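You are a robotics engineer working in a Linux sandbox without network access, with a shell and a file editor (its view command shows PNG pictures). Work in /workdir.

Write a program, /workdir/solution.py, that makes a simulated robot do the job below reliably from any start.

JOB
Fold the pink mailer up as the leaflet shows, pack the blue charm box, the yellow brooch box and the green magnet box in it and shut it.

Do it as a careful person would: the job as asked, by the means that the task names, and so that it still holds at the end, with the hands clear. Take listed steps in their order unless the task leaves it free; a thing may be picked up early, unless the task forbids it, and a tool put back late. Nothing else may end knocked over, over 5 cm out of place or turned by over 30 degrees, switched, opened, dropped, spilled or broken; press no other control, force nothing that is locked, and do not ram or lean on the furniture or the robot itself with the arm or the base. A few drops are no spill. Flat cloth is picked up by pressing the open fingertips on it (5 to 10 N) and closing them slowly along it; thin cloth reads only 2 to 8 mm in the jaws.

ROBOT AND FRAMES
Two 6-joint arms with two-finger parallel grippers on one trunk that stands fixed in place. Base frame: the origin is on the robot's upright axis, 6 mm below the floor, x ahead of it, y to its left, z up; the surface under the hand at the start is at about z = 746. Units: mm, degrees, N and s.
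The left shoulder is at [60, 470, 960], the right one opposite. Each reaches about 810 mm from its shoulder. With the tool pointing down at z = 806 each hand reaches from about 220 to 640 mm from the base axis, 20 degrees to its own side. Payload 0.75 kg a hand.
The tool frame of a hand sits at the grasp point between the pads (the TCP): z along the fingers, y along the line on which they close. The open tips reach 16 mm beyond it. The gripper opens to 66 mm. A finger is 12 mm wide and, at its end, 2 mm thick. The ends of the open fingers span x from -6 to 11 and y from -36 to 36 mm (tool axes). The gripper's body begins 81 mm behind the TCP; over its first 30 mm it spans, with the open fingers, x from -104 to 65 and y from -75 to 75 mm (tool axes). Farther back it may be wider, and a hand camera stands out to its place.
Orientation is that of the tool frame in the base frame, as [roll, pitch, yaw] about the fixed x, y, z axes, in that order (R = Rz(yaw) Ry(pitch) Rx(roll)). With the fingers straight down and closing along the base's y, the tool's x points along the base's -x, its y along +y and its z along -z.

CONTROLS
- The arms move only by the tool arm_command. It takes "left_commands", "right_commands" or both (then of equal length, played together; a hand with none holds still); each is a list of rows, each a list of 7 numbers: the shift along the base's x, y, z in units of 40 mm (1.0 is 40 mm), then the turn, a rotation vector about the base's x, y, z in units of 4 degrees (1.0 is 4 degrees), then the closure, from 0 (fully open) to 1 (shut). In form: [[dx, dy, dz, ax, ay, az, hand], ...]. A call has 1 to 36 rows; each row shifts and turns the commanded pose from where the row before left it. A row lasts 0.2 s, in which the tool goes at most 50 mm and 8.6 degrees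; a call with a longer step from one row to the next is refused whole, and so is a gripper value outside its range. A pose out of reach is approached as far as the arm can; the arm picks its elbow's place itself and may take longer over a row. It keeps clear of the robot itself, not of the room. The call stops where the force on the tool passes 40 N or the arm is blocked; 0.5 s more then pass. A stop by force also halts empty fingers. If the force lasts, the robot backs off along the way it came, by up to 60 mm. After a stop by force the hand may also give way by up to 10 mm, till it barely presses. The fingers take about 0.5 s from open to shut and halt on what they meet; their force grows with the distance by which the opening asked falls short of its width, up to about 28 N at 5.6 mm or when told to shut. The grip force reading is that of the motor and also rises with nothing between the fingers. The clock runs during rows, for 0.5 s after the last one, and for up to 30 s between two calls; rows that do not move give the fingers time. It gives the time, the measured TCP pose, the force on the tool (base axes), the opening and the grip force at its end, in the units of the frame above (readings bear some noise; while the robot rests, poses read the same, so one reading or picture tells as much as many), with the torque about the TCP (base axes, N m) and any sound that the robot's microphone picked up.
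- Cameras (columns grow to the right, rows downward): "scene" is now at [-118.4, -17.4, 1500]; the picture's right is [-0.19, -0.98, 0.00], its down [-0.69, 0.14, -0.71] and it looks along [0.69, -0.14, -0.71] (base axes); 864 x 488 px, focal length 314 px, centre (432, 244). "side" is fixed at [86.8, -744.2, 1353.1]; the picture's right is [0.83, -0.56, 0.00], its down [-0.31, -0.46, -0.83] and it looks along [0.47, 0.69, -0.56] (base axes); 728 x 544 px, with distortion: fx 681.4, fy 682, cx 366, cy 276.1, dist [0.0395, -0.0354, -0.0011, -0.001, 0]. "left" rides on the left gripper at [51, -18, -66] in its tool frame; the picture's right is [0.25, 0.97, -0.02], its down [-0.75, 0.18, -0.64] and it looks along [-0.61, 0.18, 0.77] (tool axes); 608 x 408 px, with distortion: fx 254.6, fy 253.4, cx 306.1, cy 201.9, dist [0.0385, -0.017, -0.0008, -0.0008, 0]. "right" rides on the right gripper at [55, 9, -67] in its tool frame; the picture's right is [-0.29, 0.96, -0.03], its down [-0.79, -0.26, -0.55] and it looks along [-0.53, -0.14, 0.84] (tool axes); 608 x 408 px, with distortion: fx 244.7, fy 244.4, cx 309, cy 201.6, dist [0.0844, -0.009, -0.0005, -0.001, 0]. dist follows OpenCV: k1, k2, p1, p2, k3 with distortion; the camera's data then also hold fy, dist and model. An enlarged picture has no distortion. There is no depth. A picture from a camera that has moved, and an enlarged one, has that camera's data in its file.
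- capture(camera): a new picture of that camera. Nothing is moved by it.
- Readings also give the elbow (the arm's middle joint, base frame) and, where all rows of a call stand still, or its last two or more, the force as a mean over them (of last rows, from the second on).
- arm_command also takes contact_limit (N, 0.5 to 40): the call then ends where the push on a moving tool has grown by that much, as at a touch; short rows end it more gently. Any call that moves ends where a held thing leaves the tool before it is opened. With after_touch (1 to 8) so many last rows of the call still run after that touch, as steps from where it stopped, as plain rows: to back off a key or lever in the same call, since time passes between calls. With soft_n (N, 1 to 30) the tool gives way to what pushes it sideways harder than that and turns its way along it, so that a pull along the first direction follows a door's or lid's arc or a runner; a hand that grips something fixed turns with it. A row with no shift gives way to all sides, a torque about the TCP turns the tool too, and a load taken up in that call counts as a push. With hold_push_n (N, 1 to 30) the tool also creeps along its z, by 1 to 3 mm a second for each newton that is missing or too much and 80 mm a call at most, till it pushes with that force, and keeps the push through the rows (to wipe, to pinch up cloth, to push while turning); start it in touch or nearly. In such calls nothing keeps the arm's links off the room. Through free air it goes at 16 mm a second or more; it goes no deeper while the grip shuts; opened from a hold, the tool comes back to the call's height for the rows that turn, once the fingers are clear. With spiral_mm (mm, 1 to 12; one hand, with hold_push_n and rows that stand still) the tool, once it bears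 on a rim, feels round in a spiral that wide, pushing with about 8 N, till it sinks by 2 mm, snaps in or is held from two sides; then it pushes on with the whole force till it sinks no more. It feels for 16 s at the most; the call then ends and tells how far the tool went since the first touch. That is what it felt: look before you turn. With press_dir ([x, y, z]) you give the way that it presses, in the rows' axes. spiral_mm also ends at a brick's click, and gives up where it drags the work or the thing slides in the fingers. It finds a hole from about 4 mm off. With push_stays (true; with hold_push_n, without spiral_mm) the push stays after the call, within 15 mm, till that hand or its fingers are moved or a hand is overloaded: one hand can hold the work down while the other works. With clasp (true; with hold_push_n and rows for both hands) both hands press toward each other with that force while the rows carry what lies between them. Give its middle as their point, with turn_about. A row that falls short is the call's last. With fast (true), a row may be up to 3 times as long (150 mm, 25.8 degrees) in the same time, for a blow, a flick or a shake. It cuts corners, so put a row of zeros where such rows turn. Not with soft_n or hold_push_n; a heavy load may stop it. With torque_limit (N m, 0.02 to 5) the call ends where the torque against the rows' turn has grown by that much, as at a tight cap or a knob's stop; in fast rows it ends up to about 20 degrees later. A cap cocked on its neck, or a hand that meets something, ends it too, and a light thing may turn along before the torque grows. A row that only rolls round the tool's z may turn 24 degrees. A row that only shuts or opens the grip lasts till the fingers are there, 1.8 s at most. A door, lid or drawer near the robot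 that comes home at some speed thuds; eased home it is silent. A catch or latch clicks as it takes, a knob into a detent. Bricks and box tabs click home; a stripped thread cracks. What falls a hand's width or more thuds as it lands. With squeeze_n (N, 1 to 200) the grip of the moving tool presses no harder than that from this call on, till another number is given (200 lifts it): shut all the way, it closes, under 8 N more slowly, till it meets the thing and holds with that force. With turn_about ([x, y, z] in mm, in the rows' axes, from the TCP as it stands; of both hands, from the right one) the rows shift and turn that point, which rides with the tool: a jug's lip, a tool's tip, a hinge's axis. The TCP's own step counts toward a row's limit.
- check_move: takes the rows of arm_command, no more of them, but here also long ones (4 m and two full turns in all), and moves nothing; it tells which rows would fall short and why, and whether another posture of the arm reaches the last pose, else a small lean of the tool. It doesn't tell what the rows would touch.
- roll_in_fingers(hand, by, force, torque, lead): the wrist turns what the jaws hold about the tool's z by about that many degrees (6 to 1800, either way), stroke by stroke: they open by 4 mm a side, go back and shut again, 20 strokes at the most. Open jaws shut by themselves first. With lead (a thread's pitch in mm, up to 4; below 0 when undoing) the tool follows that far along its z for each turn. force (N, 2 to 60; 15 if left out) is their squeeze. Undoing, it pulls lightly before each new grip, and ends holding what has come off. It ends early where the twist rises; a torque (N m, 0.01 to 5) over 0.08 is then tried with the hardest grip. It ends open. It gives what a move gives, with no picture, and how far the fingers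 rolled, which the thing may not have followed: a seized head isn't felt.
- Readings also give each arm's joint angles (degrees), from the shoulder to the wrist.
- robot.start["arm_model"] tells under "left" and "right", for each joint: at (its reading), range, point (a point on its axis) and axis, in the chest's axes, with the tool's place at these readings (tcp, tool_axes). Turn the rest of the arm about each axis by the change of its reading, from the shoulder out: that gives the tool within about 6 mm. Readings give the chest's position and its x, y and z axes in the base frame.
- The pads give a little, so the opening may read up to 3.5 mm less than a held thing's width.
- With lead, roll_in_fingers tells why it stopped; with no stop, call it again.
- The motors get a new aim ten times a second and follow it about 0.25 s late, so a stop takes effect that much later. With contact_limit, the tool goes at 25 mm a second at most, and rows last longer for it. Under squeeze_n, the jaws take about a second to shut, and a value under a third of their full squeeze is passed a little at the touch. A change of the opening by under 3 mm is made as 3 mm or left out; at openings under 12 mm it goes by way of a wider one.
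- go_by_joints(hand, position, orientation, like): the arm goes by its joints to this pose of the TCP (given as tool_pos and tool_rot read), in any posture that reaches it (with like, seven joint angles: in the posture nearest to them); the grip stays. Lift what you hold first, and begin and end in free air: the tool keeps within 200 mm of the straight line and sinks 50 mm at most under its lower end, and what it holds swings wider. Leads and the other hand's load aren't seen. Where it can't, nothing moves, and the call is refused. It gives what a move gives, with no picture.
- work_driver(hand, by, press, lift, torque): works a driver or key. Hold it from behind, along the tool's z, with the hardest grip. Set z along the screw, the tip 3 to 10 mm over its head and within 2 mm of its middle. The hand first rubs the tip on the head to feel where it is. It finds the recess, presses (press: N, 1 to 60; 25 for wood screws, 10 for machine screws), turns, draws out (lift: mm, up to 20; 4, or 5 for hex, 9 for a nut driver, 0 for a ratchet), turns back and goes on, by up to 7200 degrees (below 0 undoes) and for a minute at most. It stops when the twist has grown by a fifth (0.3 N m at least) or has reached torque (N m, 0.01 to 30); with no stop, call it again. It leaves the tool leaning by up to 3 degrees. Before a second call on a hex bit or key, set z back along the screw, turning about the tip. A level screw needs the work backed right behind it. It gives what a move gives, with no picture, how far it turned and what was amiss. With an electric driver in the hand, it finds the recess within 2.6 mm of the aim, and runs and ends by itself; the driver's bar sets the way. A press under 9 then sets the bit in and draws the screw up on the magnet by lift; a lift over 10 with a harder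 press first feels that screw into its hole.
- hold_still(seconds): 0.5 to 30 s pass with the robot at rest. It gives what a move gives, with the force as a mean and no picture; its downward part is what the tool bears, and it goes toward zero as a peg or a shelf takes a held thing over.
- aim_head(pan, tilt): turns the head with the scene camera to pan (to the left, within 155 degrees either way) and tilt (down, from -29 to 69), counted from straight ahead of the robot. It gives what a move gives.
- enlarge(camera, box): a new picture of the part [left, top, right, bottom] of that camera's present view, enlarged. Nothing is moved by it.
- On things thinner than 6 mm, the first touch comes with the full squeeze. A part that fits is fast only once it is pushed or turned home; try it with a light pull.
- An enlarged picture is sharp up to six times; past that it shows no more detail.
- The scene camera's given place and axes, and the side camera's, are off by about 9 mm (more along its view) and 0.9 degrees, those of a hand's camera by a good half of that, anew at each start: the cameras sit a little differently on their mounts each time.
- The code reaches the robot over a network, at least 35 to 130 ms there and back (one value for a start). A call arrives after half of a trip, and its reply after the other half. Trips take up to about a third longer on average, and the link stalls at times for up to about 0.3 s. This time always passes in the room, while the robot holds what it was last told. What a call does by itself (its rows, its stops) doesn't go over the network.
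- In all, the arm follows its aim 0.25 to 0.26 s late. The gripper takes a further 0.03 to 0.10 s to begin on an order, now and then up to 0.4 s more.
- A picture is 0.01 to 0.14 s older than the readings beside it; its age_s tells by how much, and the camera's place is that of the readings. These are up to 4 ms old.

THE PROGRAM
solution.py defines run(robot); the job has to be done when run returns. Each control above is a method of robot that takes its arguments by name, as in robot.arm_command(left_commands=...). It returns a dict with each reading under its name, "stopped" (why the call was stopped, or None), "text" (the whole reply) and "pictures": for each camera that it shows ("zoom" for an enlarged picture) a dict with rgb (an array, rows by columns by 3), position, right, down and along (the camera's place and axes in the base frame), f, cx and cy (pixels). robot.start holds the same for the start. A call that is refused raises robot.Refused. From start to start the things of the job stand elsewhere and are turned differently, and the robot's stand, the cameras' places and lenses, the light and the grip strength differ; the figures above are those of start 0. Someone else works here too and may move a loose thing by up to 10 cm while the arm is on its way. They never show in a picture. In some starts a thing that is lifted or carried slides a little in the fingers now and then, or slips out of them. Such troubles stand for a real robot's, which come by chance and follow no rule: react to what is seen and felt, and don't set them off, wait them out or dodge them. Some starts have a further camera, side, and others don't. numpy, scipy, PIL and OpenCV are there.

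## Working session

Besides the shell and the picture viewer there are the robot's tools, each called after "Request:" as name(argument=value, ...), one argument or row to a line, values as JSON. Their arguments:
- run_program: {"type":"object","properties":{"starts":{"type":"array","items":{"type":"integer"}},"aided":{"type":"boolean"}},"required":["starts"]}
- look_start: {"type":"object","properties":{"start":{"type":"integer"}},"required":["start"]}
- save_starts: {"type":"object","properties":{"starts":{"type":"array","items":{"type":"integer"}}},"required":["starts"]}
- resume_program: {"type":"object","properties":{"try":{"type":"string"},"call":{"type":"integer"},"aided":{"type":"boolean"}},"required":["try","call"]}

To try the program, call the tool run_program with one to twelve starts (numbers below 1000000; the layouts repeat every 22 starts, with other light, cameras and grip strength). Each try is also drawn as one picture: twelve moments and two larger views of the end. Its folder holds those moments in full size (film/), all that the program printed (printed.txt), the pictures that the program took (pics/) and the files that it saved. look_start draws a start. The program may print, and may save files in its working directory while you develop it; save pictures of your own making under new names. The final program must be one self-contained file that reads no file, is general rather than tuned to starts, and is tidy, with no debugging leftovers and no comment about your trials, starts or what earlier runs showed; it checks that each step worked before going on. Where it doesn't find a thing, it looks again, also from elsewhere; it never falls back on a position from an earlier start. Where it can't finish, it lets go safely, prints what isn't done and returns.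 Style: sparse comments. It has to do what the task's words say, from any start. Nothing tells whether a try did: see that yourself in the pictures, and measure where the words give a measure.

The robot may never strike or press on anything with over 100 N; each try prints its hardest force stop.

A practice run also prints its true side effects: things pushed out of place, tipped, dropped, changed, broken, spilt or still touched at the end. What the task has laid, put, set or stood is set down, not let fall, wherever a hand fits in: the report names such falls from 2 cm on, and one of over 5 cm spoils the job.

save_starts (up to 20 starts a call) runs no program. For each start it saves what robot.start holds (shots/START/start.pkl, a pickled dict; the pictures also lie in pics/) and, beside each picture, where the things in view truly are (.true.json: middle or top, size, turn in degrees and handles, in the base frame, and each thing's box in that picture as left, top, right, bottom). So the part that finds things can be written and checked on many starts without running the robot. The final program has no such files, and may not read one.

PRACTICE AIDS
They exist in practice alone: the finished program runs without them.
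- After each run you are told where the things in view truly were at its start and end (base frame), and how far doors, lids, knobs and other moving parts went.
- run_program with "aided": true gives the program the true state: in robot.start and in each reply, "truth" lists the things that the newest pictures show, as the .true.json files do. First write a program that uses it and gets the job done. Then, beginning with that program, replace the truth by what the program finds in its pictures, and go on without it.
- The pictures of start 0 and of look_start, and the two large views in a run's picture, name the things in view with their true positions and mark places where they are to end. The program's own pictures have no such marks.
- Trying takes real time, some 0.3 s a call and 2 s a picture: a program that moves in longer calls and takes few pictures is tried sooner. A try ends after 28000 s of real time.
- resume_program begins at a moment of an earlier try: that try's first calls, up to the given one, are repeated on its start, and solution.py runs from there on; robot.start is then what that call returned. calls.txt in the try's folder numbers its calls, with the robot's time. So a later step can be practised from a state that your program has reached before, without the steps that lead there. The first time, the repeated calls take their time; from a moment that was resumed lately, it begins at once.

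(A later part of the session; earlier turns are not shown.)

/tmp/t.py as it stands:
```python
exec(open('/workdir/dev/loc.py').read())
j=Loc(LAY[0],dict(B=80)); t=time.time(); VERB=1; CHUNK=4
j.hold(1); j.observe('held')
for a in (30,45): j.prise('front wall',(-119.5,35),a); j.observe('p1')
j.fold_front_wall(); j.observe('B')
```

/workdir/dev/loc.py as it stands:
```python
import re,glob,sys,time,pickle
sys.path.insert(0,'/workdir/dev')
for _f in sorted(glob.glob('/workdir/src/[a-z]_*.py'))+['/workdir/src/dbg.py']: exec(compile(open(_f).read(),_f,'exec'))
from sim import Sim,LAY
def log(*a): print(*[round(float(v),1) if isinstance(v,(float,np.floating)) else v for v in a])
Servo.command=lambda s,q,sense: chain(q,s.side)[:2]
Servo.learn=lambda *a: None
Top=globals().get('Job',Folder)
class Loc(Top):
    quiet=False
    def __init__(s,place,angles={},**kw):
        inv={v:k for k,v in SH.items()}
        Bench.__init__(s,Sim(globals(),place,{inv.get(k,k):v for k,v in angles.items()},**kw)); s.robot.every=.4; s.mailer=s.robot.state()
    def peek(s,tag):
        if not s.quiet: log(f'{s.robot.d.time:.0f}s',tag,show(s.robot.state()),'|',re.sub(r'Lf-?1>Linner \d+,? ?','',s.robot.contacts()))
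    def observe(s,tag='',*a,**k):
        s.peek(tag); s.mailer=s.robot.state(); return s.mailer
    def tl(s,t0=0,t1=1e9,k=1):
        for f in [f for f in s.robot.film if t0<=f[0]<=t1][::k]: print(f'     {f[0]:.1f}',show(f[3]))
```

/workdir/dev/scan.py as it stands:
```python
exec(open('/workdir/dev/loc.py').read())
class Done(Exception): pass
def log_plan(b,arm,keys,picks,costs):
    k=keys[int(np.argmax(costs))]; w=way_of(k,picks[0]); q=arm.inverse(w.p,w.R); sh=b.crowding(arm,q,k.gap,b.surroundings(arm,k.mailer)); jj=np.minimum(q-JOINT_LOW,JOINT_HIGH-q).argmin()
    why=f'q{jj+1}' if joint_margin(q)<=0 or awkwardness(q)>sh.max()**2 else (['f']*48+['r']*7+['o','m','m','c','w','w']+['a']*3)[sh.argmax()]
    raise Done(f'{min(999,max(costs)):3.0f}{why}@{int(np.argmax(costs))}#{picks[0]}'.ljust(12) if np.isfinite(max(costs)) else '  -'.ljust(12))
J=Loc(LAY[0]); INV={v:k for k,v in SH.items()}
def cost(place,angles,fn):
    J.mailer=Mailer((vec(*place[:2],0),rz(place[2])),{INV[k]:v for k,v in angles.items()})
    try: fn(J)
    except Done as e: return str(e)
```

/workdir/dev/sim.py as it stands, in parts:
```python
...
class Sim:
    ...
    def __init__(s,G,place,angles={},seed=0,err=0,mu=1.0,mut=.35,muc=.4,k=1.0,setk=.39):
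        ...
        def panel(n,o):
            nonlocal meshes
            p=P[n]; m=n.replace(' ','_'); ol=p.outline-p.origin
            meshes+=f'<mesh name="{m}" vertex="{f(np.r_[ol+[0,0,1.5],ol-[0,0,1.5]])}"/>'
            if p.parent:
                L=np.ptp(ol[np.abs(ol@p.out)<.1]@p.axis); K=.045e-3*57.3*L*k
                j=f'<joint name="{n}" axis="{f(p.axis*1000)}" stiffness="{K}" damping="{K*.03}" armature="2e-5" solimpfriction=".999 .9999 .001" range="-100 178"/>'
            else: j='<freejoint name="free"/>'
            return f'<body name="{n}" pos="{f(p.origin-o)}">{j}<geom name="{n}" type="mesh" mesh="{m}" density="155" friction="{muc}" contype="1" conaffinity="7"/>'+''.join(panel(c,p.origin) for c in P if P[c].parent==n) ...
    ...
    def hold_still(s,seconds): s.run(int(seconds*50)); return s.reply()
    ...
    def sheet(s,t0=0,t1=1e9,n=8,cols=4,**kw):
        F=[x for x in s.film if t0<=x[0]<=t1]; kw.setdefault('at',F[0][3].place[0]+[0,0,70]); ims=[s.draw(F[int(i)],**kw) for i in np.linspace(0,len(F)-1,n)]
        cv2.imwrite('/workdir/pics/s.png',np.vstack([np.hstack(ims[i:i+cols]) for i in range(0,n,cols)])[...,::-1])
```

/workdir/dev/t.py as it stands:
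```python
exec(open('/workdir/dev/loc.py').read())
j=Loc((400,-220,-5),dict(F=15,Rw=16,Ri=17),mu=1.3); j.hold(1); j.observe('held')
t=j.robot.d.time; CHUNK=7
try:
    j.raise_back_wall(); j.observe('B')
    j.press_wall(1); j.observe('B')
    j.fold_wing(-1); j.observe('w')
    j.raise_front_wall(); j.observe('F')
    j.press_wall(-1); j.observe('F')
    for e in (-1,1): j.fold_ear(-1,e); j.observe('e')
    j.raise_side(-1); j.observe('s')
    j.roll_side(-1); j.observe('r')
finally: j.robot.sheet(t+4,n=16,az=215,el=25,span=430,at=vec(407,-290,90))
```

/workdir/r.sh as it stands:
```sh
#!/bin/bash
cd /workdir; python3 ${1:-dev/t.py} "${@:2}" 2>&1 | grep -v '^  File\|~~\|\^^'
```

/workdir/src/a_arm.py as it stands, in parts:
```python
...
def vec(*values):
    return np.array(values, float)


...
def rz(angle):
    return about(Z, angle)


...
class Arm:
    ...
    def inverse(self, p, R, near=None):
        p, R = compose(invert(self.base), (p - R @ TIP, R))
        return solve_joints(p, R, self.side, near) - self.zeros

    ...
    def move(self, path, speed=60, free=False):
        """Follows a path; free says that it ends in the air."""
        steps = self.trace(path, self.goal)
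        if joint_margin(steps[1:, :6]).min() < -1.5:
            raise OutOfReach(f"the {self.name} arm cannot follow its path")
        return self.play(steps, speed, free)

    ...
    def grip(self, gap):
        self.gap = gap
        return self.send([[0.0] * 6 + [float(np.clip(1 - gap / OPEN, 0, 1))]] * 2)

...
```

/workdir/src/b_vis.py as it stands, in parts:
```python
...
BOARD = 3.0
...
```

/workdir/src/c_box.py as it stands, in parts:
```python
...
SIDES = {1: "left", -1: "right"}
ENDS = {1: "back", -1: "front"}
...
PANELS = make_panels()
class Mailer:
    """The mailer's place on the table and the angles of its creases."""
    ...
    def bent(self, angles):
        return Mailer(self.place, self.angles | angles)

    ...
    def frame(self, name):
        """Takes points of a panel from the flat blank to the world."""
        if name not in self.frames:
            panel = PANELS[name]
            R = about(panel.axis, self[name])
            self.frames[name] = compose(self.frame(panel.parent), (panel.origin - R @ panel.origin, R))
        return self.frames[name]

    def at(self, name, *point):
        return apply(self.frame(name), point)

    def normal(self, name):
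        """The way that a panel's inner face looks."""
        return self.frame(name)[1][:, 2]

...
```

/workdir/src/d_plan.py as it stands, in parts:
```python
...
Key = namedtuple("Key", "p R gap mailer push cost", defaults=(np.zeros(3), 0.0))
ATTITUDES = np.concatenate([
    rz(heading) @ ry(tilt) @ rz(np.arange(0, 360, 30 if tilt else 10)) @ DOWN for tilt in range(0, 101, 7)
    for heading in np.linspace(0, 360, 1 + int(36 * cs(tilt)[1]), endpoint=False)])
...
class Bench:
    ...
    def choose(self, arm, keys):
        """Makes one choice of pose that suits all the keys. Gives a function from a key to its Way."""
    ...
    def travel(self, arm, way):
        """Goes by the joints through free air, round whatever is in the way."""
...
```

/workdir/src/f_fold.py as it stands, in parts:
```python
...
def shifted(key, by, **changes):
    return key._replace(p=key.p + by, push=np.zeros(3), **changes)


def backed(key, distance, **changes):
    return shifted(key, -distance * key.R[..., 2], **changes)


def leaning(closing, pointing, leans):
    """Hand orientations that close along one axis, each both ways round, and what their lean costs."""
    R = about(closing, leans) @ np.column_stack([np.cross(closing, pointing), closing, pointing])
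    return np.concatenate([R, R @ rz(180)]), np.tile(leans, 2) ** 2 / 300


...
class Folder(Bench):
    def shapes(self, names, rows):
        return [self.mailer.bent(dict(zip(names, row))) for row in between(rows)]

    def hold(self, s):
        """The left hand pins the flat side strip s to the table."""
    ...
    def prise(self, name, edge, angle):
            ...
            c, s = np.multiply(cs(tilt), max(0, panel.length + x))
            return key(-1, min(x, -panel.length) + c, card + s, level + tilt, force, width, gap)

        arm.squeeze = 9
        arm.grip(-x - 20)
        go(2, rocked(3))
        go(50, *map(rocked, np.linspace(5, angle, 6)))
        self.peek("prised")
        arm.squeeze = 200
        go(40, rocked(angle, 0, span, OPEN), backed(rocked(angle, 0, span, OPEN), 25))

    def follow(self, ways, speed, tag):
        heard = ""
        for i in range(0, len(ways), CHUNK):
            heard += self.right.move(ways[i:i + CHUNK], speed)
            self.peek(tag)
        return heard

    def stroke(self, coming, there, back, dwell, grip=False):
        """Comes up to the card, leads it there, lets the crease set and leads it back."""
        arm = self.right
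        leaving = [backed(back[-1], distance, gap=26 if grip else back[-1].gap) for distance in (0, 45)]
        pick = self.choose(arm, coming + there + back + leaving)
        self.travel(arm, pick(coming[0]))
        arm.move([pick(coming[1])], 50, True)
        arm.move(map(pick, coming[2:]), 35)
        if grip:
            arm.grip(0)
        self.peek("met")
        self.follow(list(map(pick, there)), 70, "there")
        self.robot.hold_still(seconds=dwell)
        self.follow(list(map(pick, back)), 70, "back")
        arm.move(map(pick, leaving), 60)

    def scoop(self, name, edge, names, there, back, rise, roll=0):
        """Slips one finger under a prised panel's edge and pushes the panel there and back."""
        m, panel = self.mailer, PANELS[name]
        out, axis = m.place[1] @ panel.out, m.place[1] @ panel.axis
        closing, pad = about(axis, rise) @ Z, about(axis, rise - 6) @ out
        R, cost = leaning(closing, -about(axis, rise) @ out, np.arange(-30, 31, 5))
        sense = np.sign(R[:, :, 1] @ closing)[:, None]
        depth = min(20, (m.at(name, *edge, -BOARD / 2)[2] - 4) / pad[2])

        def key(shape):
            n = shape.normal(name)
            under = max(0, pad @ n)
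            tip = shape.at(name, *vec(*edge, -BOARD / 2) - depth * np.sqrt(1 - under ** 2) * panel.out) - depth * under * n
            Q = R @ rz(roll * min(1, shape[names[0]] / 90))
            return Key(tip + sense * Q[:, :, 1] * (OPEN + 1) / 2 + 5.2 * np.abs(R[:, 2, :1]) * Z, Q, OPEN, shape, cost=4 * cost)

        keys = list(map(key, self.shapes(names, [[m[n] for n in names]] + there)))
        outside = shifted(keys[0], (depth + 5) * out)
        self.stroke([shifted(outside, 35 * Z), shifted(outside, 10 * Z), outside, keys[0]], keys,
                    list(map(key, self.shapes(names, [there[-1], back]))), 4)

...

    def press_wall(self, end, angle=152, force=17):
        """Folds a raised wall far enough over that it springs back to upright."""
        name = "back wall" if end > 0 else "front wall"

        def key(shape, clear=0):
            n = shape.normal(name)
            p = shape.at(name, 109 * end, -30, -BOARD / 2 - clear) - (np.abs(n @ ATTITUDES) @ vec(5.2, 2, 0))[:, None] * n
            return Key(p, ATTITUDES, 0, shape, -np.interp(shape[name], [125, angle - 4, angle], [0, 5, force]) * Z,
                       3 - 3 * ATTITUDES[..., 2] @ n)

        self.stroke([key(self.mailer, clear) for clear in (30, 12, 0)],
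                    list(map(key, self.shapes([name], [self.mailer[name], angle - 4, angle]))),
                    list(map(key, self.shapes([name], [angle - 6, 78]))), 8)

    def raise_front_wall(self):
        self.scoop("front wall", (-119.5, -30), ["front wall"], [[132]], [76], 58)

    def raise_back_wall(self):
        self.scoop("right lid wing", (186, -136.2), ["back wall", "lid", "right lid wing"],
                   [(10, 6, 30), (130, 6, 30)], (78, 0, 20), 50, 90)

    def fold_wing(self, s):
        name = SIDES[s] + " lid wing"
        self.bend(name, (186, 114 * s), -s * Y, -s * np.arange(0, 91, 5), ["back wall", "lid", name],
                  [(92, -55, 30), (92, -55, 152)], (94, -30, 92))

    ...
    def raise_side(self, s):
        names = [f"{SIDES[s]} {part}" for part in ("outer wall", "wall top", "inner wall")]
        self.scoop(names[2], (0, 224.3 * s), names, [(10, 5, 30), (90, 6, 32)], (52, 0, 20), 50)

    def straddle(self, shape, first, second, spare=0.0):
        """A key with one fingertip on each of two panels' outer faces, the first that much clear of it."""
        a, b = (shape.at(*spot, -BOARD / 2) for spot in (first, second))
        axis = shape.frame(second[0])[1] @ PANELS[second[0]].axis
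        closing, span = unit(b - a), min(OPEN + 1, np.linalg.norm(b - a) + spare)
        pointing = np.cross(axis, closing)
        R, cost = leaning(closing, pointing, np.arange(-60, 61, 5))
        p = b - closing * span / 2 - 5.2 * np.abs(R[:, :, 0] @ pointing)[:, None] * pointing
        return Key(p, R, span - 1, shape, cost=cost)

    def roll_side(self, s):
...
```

View /workdir/pics/s.png

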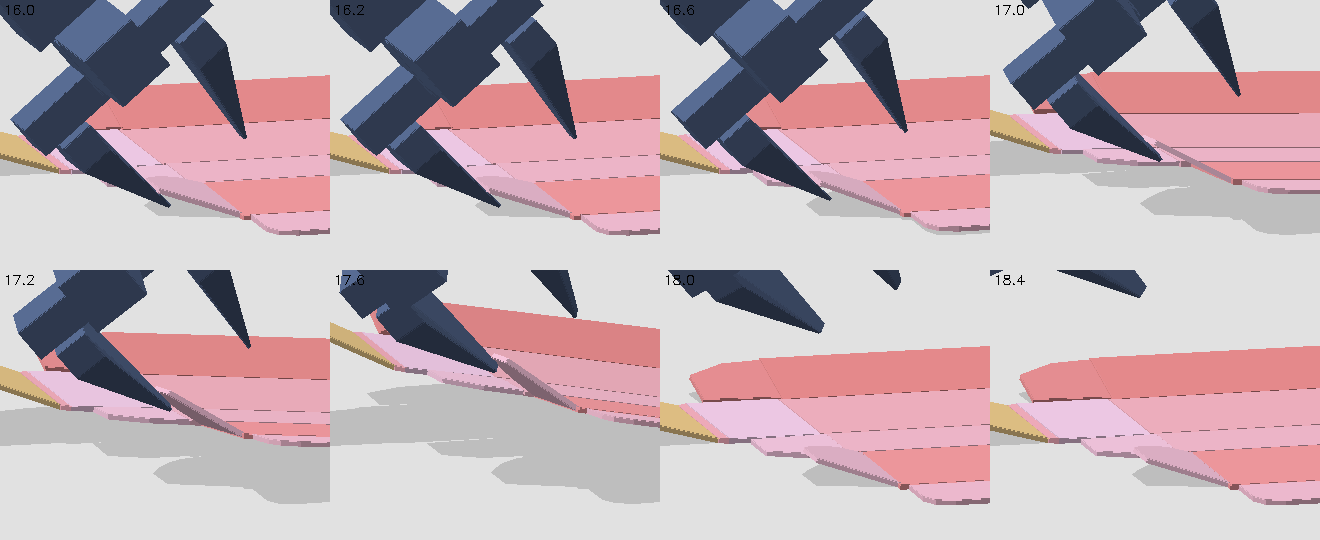

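```bash
cd /workdir && python3 - <<'E'
s=open('src/f_fold.py').read()
a=s.index("    def scoop("); b=s.index("    def press_wall")
s=s[:a]+'''    def bend(self, name, spot, pointing, leans, names, there, back, dwell=8, scoop=None):
        """Takes a panel by its faces and leads it there and back. A low one is first scooped up to an angle."""
        m, panel, gap = self.mailer, PANELS[name], 40 if scoop else 34
        R, cost = leaning(Z, pointing, leans)

        def key(shape):
            return Key(shape.at(name, *spot, 0), shape.frame(name)[1] @ R, BOARD, shape, cost=cost)

        keys = list(map(key, self.shapes(names, [[scoop if scoop and n == name else m[n] for n in names]] + there)))
        first = keys[0]
        coming = [backed(first, distance, gap=gap) for distance in (60, 40, 0)]
        if scoop:
            out = m.place[1] @ panel.out
            edge = vec(*spot, 0) + (panel.length - (vec(*spot, 0) - panel.origin) @ panel.out) * panel.out
            raised = shifted(first, first.mailer.normal(name) * (gap - BOARD) / 2, gap=gap)
            outside = (m.at(name, *edge) + 9 * out) * [1, 1, 0] + (2.5 + 5.2 * np.abs(first.R[:, 2, :1])) * Z
            low = shifted(raised, outside - first.p, mailer=m)
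            coming = [shifted(low, 35 * Z), shifted(low, 10 * Z), low,
                      shifted(low, -(9 + m.at(name, *edge)[2]) * out), raised, first]
        self.stroke(coming, keys, list(map(key, self.shapes(names, [there[-1], back]))), dwell, grip=True)

'''+s[b:]
a=s.index("    def raise_front_wall"); b=s.index("    def fold_wing")
s=s[:a]+'''    def raise_front_wall(self):
        self.bend("front wall", (-101, -30), X, np.arange(-40, 41, 5), ["front wall"], [[128]], [78], 3, scoop=70)

    def raise_back_wall(self):
        self.bend("right lid wing", (182, -106), Y, np.arange(-40, 41, 5), ["back wall", "lid", "right lid wing"],
                  [(10, 14, 45), (45, 16, 45), (80, 14, 10), (100, 0, 10), (128, -22, 10)], (80, -5, 15), 3, scoop=45)

'''+s[b:]
s=s.replace("self.scoop(names[2], (0, 224.3 * s), names, [(10, 5, 30), (90, 6, 32)], (52, 0, 20), 50)","self.bend(names[2], (0, 198 * s), -s * Y, np.arange(-40, 41, 5), names, [(20, 8, 42), (88, 9, 36)], (52, 2, 22), 4, scoop=50)")
s=s.replace("""        if grip:
            arm.grip(0)
""","""        if grip:
            arm.squeeze = 10
            arm.grip(0)
""").replace("""        arm.move(map(pick, leaving), 60)

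    def bend""","""        arm.squeeze = 200
        arm.move(map(pick, leaving), 60)

    def bend""")
open('src/f_fold.py','w').write(s)
E
./r.sh
```

```text
   plan l 42@85 42@85 42@85 42@85
10s held (400,-220) y-5 F=15 Ri=17 Rw=16 | 
   plan r 47@-74 47@-74 47@-74 45@-111 73@-115 78@-108 76@-108 72@-106
21s met (401,-220,z1) y-5 F=14 lid=-2 Ri=17 Rw=41 | Rf1>Rlid wing 35, Rf-1>Rlid wing 34
26s there (398,-219,z1) y-6 F=14 B=55 lid=15 Ri=17 Rw=28 | Rf1>Rlid wing 14, Rf-1>Rlid wing 13, 
29s there (397,-219) y-6 F=15 B=113 Lo=-2 Ri=17 Rw=12 | Rf1>Rlid wing 16, Rf-1>Rlid wing 16, 
35s back (393,-219,z2) y-7 F=15 B=71 lid=4 Ri=17 Rw=14 | Rf1>Rlid wing 16, Rf-1>Rlid wing 15, 
37s B (393,-219) y-7 F=14 B=47 Ri=17 Rw=20 | Rf1>Rlid wing 14, Rf-1>Rlid wing 15, 
   plan r 56@-60:331 56@-60:723[2/23 fing(498,-325,75)] 56@-60:723 56@-60 56@-60 56@-60 56@-60 56@-60
Traceback (most recent call last):
OutOfReach: the right hand has no clear way
```

```bash
cd /workdir && python3 - <<'E'
s=open('src/f_fold.py').read()
s=s.replace("            arm.squeeze = 10\n","").replace("""        arm.squeeze = 200
        arm.move(map(pick, leaving), 60)

    def bend""","""        arm.move(map(pick, leaving), 60)

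    def bend""")
s=s.replace("(100, 0, 10), (128, -22, 10)], (80, -5, 15), 3","(100, 4, 10), (136, -22, 10)], (86, 0, 15), 6")
open('src/f_fold.py','w').write(s)
E
./r.sh
```

```text
   plan l 42@85 42@85 42@85 42@85
10s held (400,-220) y-5 F=15 Ri=17 Rw=16 | 
   plan r 47@-74 47@-74 47@-74 45@-111 76@-106 79@-109 78@-110 74@-109
21s met (401,-220,z1) y-5 F=14 lid=-2 Ri=17 Rw=41 | Rf1>Rlid wing 35, Rf-1>Rlid wing 35
26s there (398,-219) y-6 F=14 B=55 lid=16 Ri=17 Rw=29 | Rf1>Rlid wing 42, Rf-1>Rlid wing 41, 
29s there (397,-219) y-6 F=14 B=116 lid=-2 Lo=-2 Ri=17 Rw=14 | Rf1>Rlid wing 50, Rf-1>Rlid wing 48, 
30s there (396,-219,z2) y-6 F=14 B=124 lid=-8 Lo=-4 Li=2 Ri=17 Rw=13 | Rf1>Rlid wing 43, Rf-1>Rlid wing 40, 
39s back (392,-222,z2) y-7 F=14 B=81 lid=4 Lo=-5 Lt=2 Li=2 Ri=17 Rw=11 | Rf1>Rlid wing 50, Rf-1>Rlid wing 49, 
41s B (392,-222) y-7 F=14 B=60 lid=2 Ri=17 Rw=20 | Rf1>Rlid wing 18, Rf-1>Rlid wing 19, 
   plan r 70@-64:88 70@-64:414[2/22 fing(483,-315,79)] 70@-64:414 70@-64 70@-64 70@-64 70@-64 70@-64
   travel short 12.1
52s met (393,-222) y-7 F=14 B=70 lid=2 Ri=17 Rw=20 | Rf1>lid 0
54s there (391,-221) y-7 F=14 B=122 lid=3 Ri=17 Rw=19 | Rf1>lid 0, Rf1>back 1
56s there (390,-221) y-8 F=15 B=141 lid=4 Lbe=-4 Lt=-2 Rbe=-4 Ri=17 Rw=19 | Rf1>back 17, 
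67s back (380,-219) y-11 F=14 B=76 lid=2 Ri=17 Rw=19 | Rf1>back 17, 
69s B (380,-219) y-11 F=14 B=76 lid=2 Ri=17 Rw=19 | 
   plan r 81@-118 78@-119 55@-124 33@157 56@101 65@93:428[19/29 rail(501,-177,120)] 53@128 59@167
77s met (381,-219) y-10 F=14 B=76 lid=2 Ri=17 Rw=20 | Rf-1>Rlid wing 28, Rf1>Rlid wing 28
80s there (373,-217) y-13 F=15 B=76 lid=-36 Ri=17 Rw=44 | Rf1>Rlid wing 34, Rf-1>Rlid wing 35, 
87s there (373,-216,z1) y-13 F=15 B=72 lid=-30 Ri=17 Rw=113 | Rf1>Rlid wing 35, Rf-1>Rlid wing 36, 
90s there (369,-215,z3) y-14 F=14 B=71 lid=-34 Lo=2 Lt=-2 Ri=17 Rw=144 | Rf1>Rlid wing 34, Rf-1>Rlid wing 35, Rrail>lid 8
102s back (365,-213,z3) y-15 F=14 B=74 lid=-13 Lo=2 Lt=-2 Ri=17 Rw=87 | Rrail>lid 4, Rf1>Rlid wing 34, Rf-1>Rlid wing 34, 
104s w (365,-212) y-15 F=14 B=61 lid=-18 Ri=17 Rw=85 | Rf1>Rlid wing 18, Rf-1>Rlid wing 19, 
   plan r 40@101:343 40@101:343[1/20 rail(186,-131,78)] 40@101:41 40@101 38@55 50@33:99 36@63 37@91
   travel short 21.5
115s met (372,-213) y-14 F=65 B=13 lid=-18 Ri=16 Rw=84 | Rf1>front 29, Rf-1>front 32
118s there (369,-213) y-14 F=125 B=13 lid=-18 Ri=16 Rw=84 | Rf1>front 34, Rf-1>front 33, 
124s back (365,-213) y-15 F=77 B=13 lid=-18 Ri=16 Rw=84 | Rf1>front 35, Rf-1>front 34, 
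126s F (365,-213) y-15 F=67 B=13 lid=-18 Ri=17 Rw=84 | Rf1>front 19, Rf-1>front 19, 
   plan r 28@106 28@106 28@106 28@106 28@106 28@106 28@106 28@106
134s met (366,-213) y-15 F=72 B=13 lid=-18 Ri=17 Rw=83 | Rf1>front 1
136s there (368,-213) y-14 F=134 B=13 lid=-18 Ri=17 Rw=83 | Rf1>front 2, Rf-1>front 1
138s there (369,-213) y-14 F=143 B=13 lid=-18 Lfe=-9 Rfe=-9 Ri=17 Rw=83 | Rf1>front 5, Rf-1>front 16, 
149s back (376,-215) y-12 F=82 B=13 lid=-18 Ri=17 Rw=83 | Rf1>front 6, Rf-1>front 16, 
150s F (376,-215) y-12 F=82 B=13 lid=-18 Ri=17 Rw=83 | 
   plan r 8@168 4@168 0@-102 0@-102 0@-102 1@-13 2@-12
164s met (376,-215) y-12 F=86 B=13 lid=-18 Ri=17 Rw=83 | Rf-1>Rfront ear 40, Rf1>Rfront ear 40
168s there (378,-216) y-11 F=94 B=13 lid=-17 Rfe=63 Ri=17 Rw=83 | Rf1>Rfront ear 43, Rf-1>Rfront ear 45, 
171s there (376,-215) y-12 F=96 B=13 lid=-18 Rfe=141 Ri=17 Rw=83 | Rf1>Rfront ear 37, Rf-1>Rfront ear 39, Rf1>front 3
173s there (377,-215) y-12 F=88 B=13 lid=-18 Rfe=151 Ri=17 Rw=83 | Rf1>front 11, Rf1>Rfront ear 40, Rf-1>Rfront ear 37, 
183s back (379,-214) y-11 F=90 B=13 lid=-18 Rfe=89 Ri=17 Rw=82 | Rf1>front 8, Rf1>Rfront ear 40, Rf-1>Rfront ear 43, 
186s e (379,-214) y-11 F=82 B=13 lid=-18 Rfe=88 Ri=17 Rw=82 | Rf1>Rfront ear 20, Rf-1>Rfront ear 20, 
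   plan r 79@19:inf[0/32 q5=156] 63@23:inf 30@59:1617 30@4:2598 30@-51:673 30@-53:655 28@-11:751
Traceback (most recent call last):
OutOfReach: the right hand has no clear way
```

```bash
cd /workdir && python3 - <<'E'
s=open('src/f_fold.py').read()
a=s.index("    def stroke("); b=s.index("    def straddle")
s=s[:a]+'''    def stroke(self, coming, there, back, dwell, grip=False, slow=0):
        """Comes up to the card, leads it there (the last keys slowly), lets the crease set and leads it back."""
        arm = self.right
        leaving = [backed(back[-1], distance, gap=26 if grip else back[-1].gap) for distance in (0, 45)]
        pick = self.choose(arm, coming + there + back + leaving)
        self.travel(arm, pick(coming[0]))
        arm.move([pick(coming[1])], 50, True)
        arm.move(map(pick, coming[2:]), 35)
        if grip:
            arm.grip(0)
        self.peek("met")
        self.follow(list(map(pick, there[:len(there) - slow])), 60, "there")
        if slow:
            self.follow(list(map(pick, there[-slow:])), 2.5, "slow")
        self.robot.hold_still(seconds=dwell)
        self.peek("set")
        self.follow(list(map(pick, back)), 60, "back")
        arm.move(map(pick, leaving), 60)

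    def bend(self, name, spot, pointing, leans, names, there, back, dwell=8, scoop=None, push=None):
        """Takes a panel by its faces and leads it there and back. A low one is first scooped up to an angle."""
        m, panel, gap = self.mailer, PANELS[name], 40 if scoop else 34
        R, cost = leaning(Z, pointing, leans)

        def key(shape):
            return Key(shape.at(name, *spot, 0), shape.frame(name)[1] @ R, BOARD, shape, cost=cost)

        keys = list(map(key, self.shapes(names, [[scoop if scoop and n == name else m[n] for n in names]] + there)))
        first = keys[0]
        coming = [backed(first, distance, gap=gap) for distance in (60, 40, 0)]
        if scoop:
            out = m.place[1] @ panel.out
            edge = vec(*spot, 0) + (panel.length - (vec(*spot, 0) - panel.origin) @ panel.out) * panel.out
            raised = shifted(first, first.mailer.normal(name) * (gap - BOARD) / 2, gap=gap)
            outside = (m.at(name, *edge) + 9 * out) * [1, 1, 0] + (2.5 + 5.2 * np.abs(first.R[:, 2, :1])) * Z
            low = shifted(raised, outside - first.p, mailer=m)
            coming = [shifted(low, 35 * Z), shifted(low, 10 * Z), low,
                      shifted(low, -(9 + m.at(name, *edge)[2]) * out), raised, first]
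        if push:
            keys = [k._replace(push=-np.interp(k.mailer[names[0]], *push) * Z) for k in keys]
        self.stroke(coming, keys, list(map(key, self.shapes(names, there[-1:] + back))), dwell, True, 2 * bool(push))

    def raise_front_wall(self):
        self.bend("front wall", (-101, -30), X, np.arange(-40, 41, 5), ["front wall"], [[128]], [[80]], 3, scoop=70)

    def press_front_wall(self, most=153):
        """Folds the raised wall so far over that it springs back to upright."""
        name = "front wall"

        def key(shape, clear=0):
            n = shape.normal(name)
            p = shape.at(name, -109, -30, -BOARD / 2 - clear) - (np.abs(n @ ATTITUDES) @ vec(5.2, 2, 0))[:, None] * n
            return Key(p, ATTITUDES, 0, shape, -np.interp(shape[name], [125, 150], [0, 9]) * Z, 3 - 3 * ATTITUDES[..., 2] @ n)

        self.stroke([key(self.mailer, clear) for clear in (30, 12, 0)],
                    list(map(key, self.shapes([name], [self.mailer[name], 140, most]))),
                    [key(shape, 4) for shape in self.shapes([name], [most - 6, 86])], 7, slow=2)

    def fold_back_wall(self, most=157):
        """Leads the back wall by the lid, which is bent back out of the way by it."""
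        self.bend("right lid wing", (182, -106), Y, np.arange(-40, 41, 5), ["back wall", "lid", "right lid wing"],
                  [(10, 14, 45), (45, 20, 45), (75, 20, 10), (110, -8, 10), (140, -42, 10), (most, 95 - most, 10)],
                  [(125, -55, 10), (98, -38, 15)], 7, scoop=45, push=([95, 115, 150], [2, 7, 10]))

    def fold_ear(self, s, end):
        names = [f"{ENDS[end]} wall", f"{SIDES[s]} {ENDS[end]} ear"]
        self.bend(names[1], (98 * end, 124 * s), -end * X, s * end * np.arange(-30, 56, 5), names,
                  [(90, 20), (90, 152)], [(93, 92)])

    def raise_side(self, s):
        names = [f"{SIDES[s]} {part}" for part in ("outer wall", "wall top", "inner wall")]
        self.bend(names[2], (0, 198 * s), -s * Y, np.arange(-40, 41, 5), names, [(20, 8, 42), (84, 9, 36)], [(50, 2, 22)], 4, scoop=50)

'''+s[b:]
open('src/f_fold.py','w').write(s)
s=open('dev/sim.py').read()
s=s.replace("ol=p.outline-p.origin\n","ol=p.outline-p.origin\n            if 'ear' in n: ol[:,0]=np.sign(ol[:,0])*np.maximum(abs(ol[:,0]),62.5)\n")
open('dev/sim.py','w').write(s)
E
cat > dev/t.py <<'E'
exec(open('/workdir/dev/loc.py').read())
j=Loc((410,-220,-3),dict(F=15,Rw=16,Ri=17),mu=1.5); j.hold(1); j.observe('held')
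t=j.robot.d.time; CHUNK=70
try:
    j.raise_front_wall(); j.observe('F')
    j.press_front_wall(); j.observe('F')
    j.fold_back_wall(); j.observe('B')
    for e in (-1,1): j.fold_ear(-1,e); j.observe('e')
    j.raise_side(-1); j.observe('s')
    CHUNK=4; t=j.robot.d.time
    j.roll_side(-1); j.observe('r')
finally: j.robot.sheet(t+4,n=12,az=195,el=15,span=330,at=vec(407,-290,70))
E
./r.sh | cut -c1-190
```

```text
   plan l 42@87 42@87 42@87 42@87
10s held (410,-220) y-3 F=15 Ri=17 Rw=16 | 
   plan r 21@163 21@163 21@163 16@16 38@5 10@26 11@150
20s met (413,-220) y-2 F=66 Ri=17 Rw=16 | Rf1>front 31, Rf1>table 4, Rf-1>front 31
24s there (413,-220) y-2 F=123 Ri=17 Rw=16 | Rf1>front 35, Rf-1>front 34, 
27s set (412,-220) y-2 F=123 Ri=17 Rw=16 | Rf1>front 29, Rf-1>front 30, 
30s back (413,-220) y-2 F=76 Ri=17 Rw=16 | Rf1>front 34, Rf-1>front 34, 
33s F (413,-220) y-2 F=65 Ri=17 Rw=16 | Rf1>front 20, Rf-1>front 20, 
   plan r 42@158 42@158 42@158 42@158 42@158 42@158 42@158
40s met (412,-220) y-3 F=68 Ri=17 Rw=16 | Rf-1>front 0
43s there (414,-220) y-2 F=141 Ri=17 Rw=16 | Rf-1>front 2, Rf1>front 2
49s slow (416,-220) y-1 F=154 Lfe=-2 Rfe=-2 Ri=17 Rw=16 | Rf1>front 6, 
56s set (418,-221) y-1 F=154 Lfe=-2 Rfe=-2 Ri=17 Rw=16 | Rf1>front 6, 
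58s back (419,-220) y-1 F=90 Ri=16 Rw=16 | Rf1>front 3, Rf-1>front 1
60s F (419,-220) y-1 F=90 Ri=16 Rw=16 | 
   plan r 46@-77 46@-77 55@-123 81@-102 81@-102:100 81@-102:552[22/32 mount(385,-471,15)] 78@-99 74@-99
73s met (419,-220) y-1 F=90 lid=-2 Ri=17 Rw=41 | Rf1>Rlid wing 35, Rf-1>Rlid wing 35
81s there (416,-219) y-1 F=89 B=145 lid=-49 Ri=17 Rw=5 | Rf1>Rlid wing 53, Rf-1>Rlid wing 56, Rmount>table 7
89s slow (418,-219,z2) y-1 F=89 B=139 lid=-42 Lo=-5 Li=2 Ri=17 Rw=14 | Rmount>table 31, Rf1>Rlid wing 36, Rf-1>Rlid wing 37, 
96s set (417,-219,z1) y-1 F=89 B=138 lid=-40 Lo=-3 Li=2 Ri=17 Rw=14 | Rmount>table 31, Rf1>Rlid wing 33, Rf-1>Rlid wing 32, 
100s back (416,-219) y-2 F=89 B=89 lid=-28 Ri=17 Rw=18 | Rmount>table 31, Rf1>Rlid wing 41, Rf-1>Rlid wing 41, 
102s B (416,-219) y-2 F=89 B=68 lid=-25 Ri=17 Rw=18 | Rf1>Rlid wing 19, Rf-1>Rlid wing 19, 
   plan r 1@180 1@-179 0@-87 0@-87 0@-87 2@-3 3@-2
110s met (416,-219) y-2 F=89 B=68 lid=-25 Ri=17 Rw=17 | Rf1>Rfront ear 28, Rf-1>Rfront ear 28
116s there (417,-219) y-1 F=88 B=68 lid=-26 Rfe=151 Ri=17 Rw=17 | Rf1>Rfront ear 41, Rf-1>Rfront ear 41, Rf1>front 4
124s set (418,-219) y-1 F=87 B=68 lid=-26 Rfe=151 Ri=17 Rw=16 | Rf1>front 4, Rf1>Rfront ear 40, Rf-1>Rfront ear 42, 
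127s back (417,-219) y-1 F=92 B=67 lid=-26 Rfe=92 Ri=17 Rw=16 | Rf1>Rfront ear 35, Rf-1>Rfront ear 35, 
129s e (417,-219) y-1 F=90 B=68 lid=-26 Rfe=89 Ri=17 Rw=16 | Rf1>Rfront ear 19, Rf-1>Rfront ear 19, 
   plan r 37@-58 30@-82:62 30@-144 30@161 30@117:176[17/27 rail(488,-210,133)] 31@148 33@177
139s met (416,-219) y-2 F=89 B=67 lid=-26 Rfe=88 Ri=17 Rw=21 | Rf1>Rback ear 38, Rf-1>Rlid wing 2, Rf-1>Rback ear 38
151s there (415,-219) y-2 F=89 B=88 lid=-28 Rfe=88 Rbe=153 Ri=17 Rw=16 | Rf-1>Rlid wing 1, Rf1>Rback ear 45, Rf-1>Rback ear 43, Rrail>lid 1
159s set (413,-219) y-2 F=89 B=86 lid=-25 Rfe=87 Rbe=153 Ri=17 Rw=16 | Rf1>Rback ear 40, Rf-1>Rback ear 42, Rrail>lid 1
162s back (415,-218) y-2 F=89 B=91 lid=-24 Rfe=87 Rbe=91 Ri=17 Rw=16 | Rf1>Rback ear 38, Rf-1>Rback ear 39, 
164s e (415,-218) y-2 F=89 B=66 lid=-25 Rfe=87 Rbe=90 Ri=17 Rw=16 | Rf1>Rback ear 19, Rf-1>Rback ear 19, 
   plan r 40@-84 40@-84 40@-84 5@-6 30@78 21@74 17@-74
175s met (414,-219) y-2 F=89 B=18 lid=-24 Rfe=87 Rbe=89 Ro=4 Rt=7 Ri=35 Rw=16 | Rf-1>Rinner 38, Rf1>Rinner 37
180s there (414,-219) y-2 F=89 B=17 lid=-24 Rfe=89 Rbe=89 Ro=88 Rt=6 Ri=31 Rw=16 | Rf1>Rinner 37, Rf-1>Rinner 37
184s set (414,-219) y-2 F=89 B=17 lid=-24 Rfe=89 Rbe=89 Ro=88 Rt=5 Ri=31 Rw=16 | Rf1>Rinner 37, Rf-1>Rinner 37
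187s back (414,-220,z1) y-2 F=89 B=17 lid=-24 Rfe=89 Rbe=89 Ro=51 Ri=20 Rw=16 | Rf1>Rinner 40, Rf-1>Rinner 41
189s s (414,-220) y-2 F=89 B=17 lid=-24 Rfe=88 Rbe=89 Ro=45 Ri=19 Rw=16 | Rf1>Rinner 19, Rf-1>Rinner 19
   plan r 58@-92 58@-92 58@-92 58@-92 30@-92 9@-92 6@-92 1@-92
197s roll (414,-220) y-2 F=89 B=17 lid=-24 Rfe=88 Rbe=89 Ro=70 Rt=2 Ri=23 Rw=16 | Rf1>Rinner 1
199s roll (414,-220) y-2 F=89 B=17 lid=-24 Rfe=88 Rbe=89 Ro=78 Rt=9 Ri=59 Rw=16 | Rf1>Rinner 4
202s roll (414,-219) y-2 F=89 B=17 lid=-24 Rfe=90 Rbe=90 Ro=91 Rt=30 Ri=65 Rw=16 | Rf1>Rinner 4
204s roll (414,-219) y-2 F=89 B=17 lid=-24 Rfe=90 Rbe=90 Ro=90 Rt=48 Ri=81 Rw=16 | Rf1>Rinner 2, Rf-1>Router 6
206s roll (414,-219) y-2 F=89 B=18 lid=-24 Rfe=89 Rbe=90 Ro=89 Rt=48 Ri=110 Rw=16 | Rf-1>Router 7, Rf1>Rinner 3
207s roll (414,-219) y-2 F=89 B=18 lid=-24 Rfe=90 Rbe=90 Ro=90 Rt=51 Ri=125 Rw=16 | Rf-1>Router 5, Rf1>Rinner 3
208s pinched (414,-219) y-2 F=87 B=17 lid=-24 Rfe=89 Rbe=90 Ro=90 Rt=90 Ri=90 Rw=16 | Rf-1>Router 41, Rf1>Rinner 43
211s r (414,-219) y-2 F=87 B=17 lid=-24 Rfe=89 Rbe=90 Ro=90 Rt=90 Ri=90 Rw=16 | Rf-1>Router 28, Rf1>Rinner 28
```

```bash
cd /workdir && cat > dev/t2.py <<'E'
exec(open('/workdir/dev/scan.py').read())
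for x,y in ((380,-220),(410,-220),(380,-280),(410,-280),(440,-280)):
    print(x,y,*[cost((x,y,a),dict(F=90,Rw=16,Ri=17),lambda j:j.fold_back_wall()) for a in (-30,-20,-10,-2,5,15,25)])
m=Mailer((vec(410,-220,0),rz(-2)))
for lean in (0,30):
  R,_=leaning(Z,Y,np.array([lean]))
  for row in [(0,0,45),(10, 14, 45), (45, 20, 45), (75, 20, 10), (110, -8, 10), (157,-62, 10),(98,-38,15)]:
    sh=m.bent(dict(zip(["back wall", "lid", "right lid wing"],row))); n="right lid wing"
    print(lean,row,*np.int_(J.right.inverse(sh.at(n,182,-106,0),sh.frame(n)[1]@R)))
E
./r.sh dev/t2.py
```

```text
380 -220   -           10q3@22#29    2q6@4#29    10q2@2#29   552m@22#27    24c@22#8    282c@22#6   
410 -220  17q3@21#32    3q3@21#29    7q6@4#29    98m@22#28    14q2@2#9    282c@22#6      -         
380 -280 999w@22#26     5q3@22#29    2q2@2#29    13q2@2#29    12q6@20#10   21c@22#8    283c@22#6   
410 -280  13q3@21#29    1q6@4#29    10q2@2#29    14q6@20#10   26c@22#8    281c@22#6      -         
440 -280   4q3@21#29    5q6@4#29   552m@22#27    28c@22#8    118c@22#7    999m@22#22     -         
0 (0, 0, 45) [  0  54  70  50  65 -25] [  0  53  72  51  64 153]
0 (10, 14, 45) [  0  40  95  71  47 -61] [  0  40  96  72  47 116]
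0 (45, 20, 45) [   0   28  127  125   57 -141] [  0  29 128 126  58  36]
0 (75, 20, 10) [ -10   42  112   91   90 -160] [-10  43 112  91  90  18]
0 (110, -8, 10) [ -11   41  122   90   92 -175] [-11  42 121  90  92   3]
0 (157, -62, 10) [ -12   45  126   89   90 -177] [-12  46 125  89  90   2]
0 (98, -38, 15) [  -9   38  114   91   81 -122] [-10  38 114  91  81  55]
30 (0, 0, 45) [  0  84  11  44 113  -2] [  0  84  11  43 113 177]
30 (10, 14, 45) [  1  56  57  39  81 -29] [  1  54  59  39  80 149]
30 (45, 20, 45) [  2  21 112  67  38 -83] [  2  21 113  68  38  94]
30 (75, 20, 10) [  -6   24  117   77   62 -141] [ -6  25 117  77  62  37]
30 (110, -8, 10) [  -6   19  130   84   60 -159] [ -7  20 130  85  61  19]
30 (157, -62, 10) [  -7   22  134   84   60 -159] [ -7  23 133  84  60  19]
30 (98, -38, 15) [ -4  31 101  60  72 -94] [ -5  31 101  60  72  84]
```

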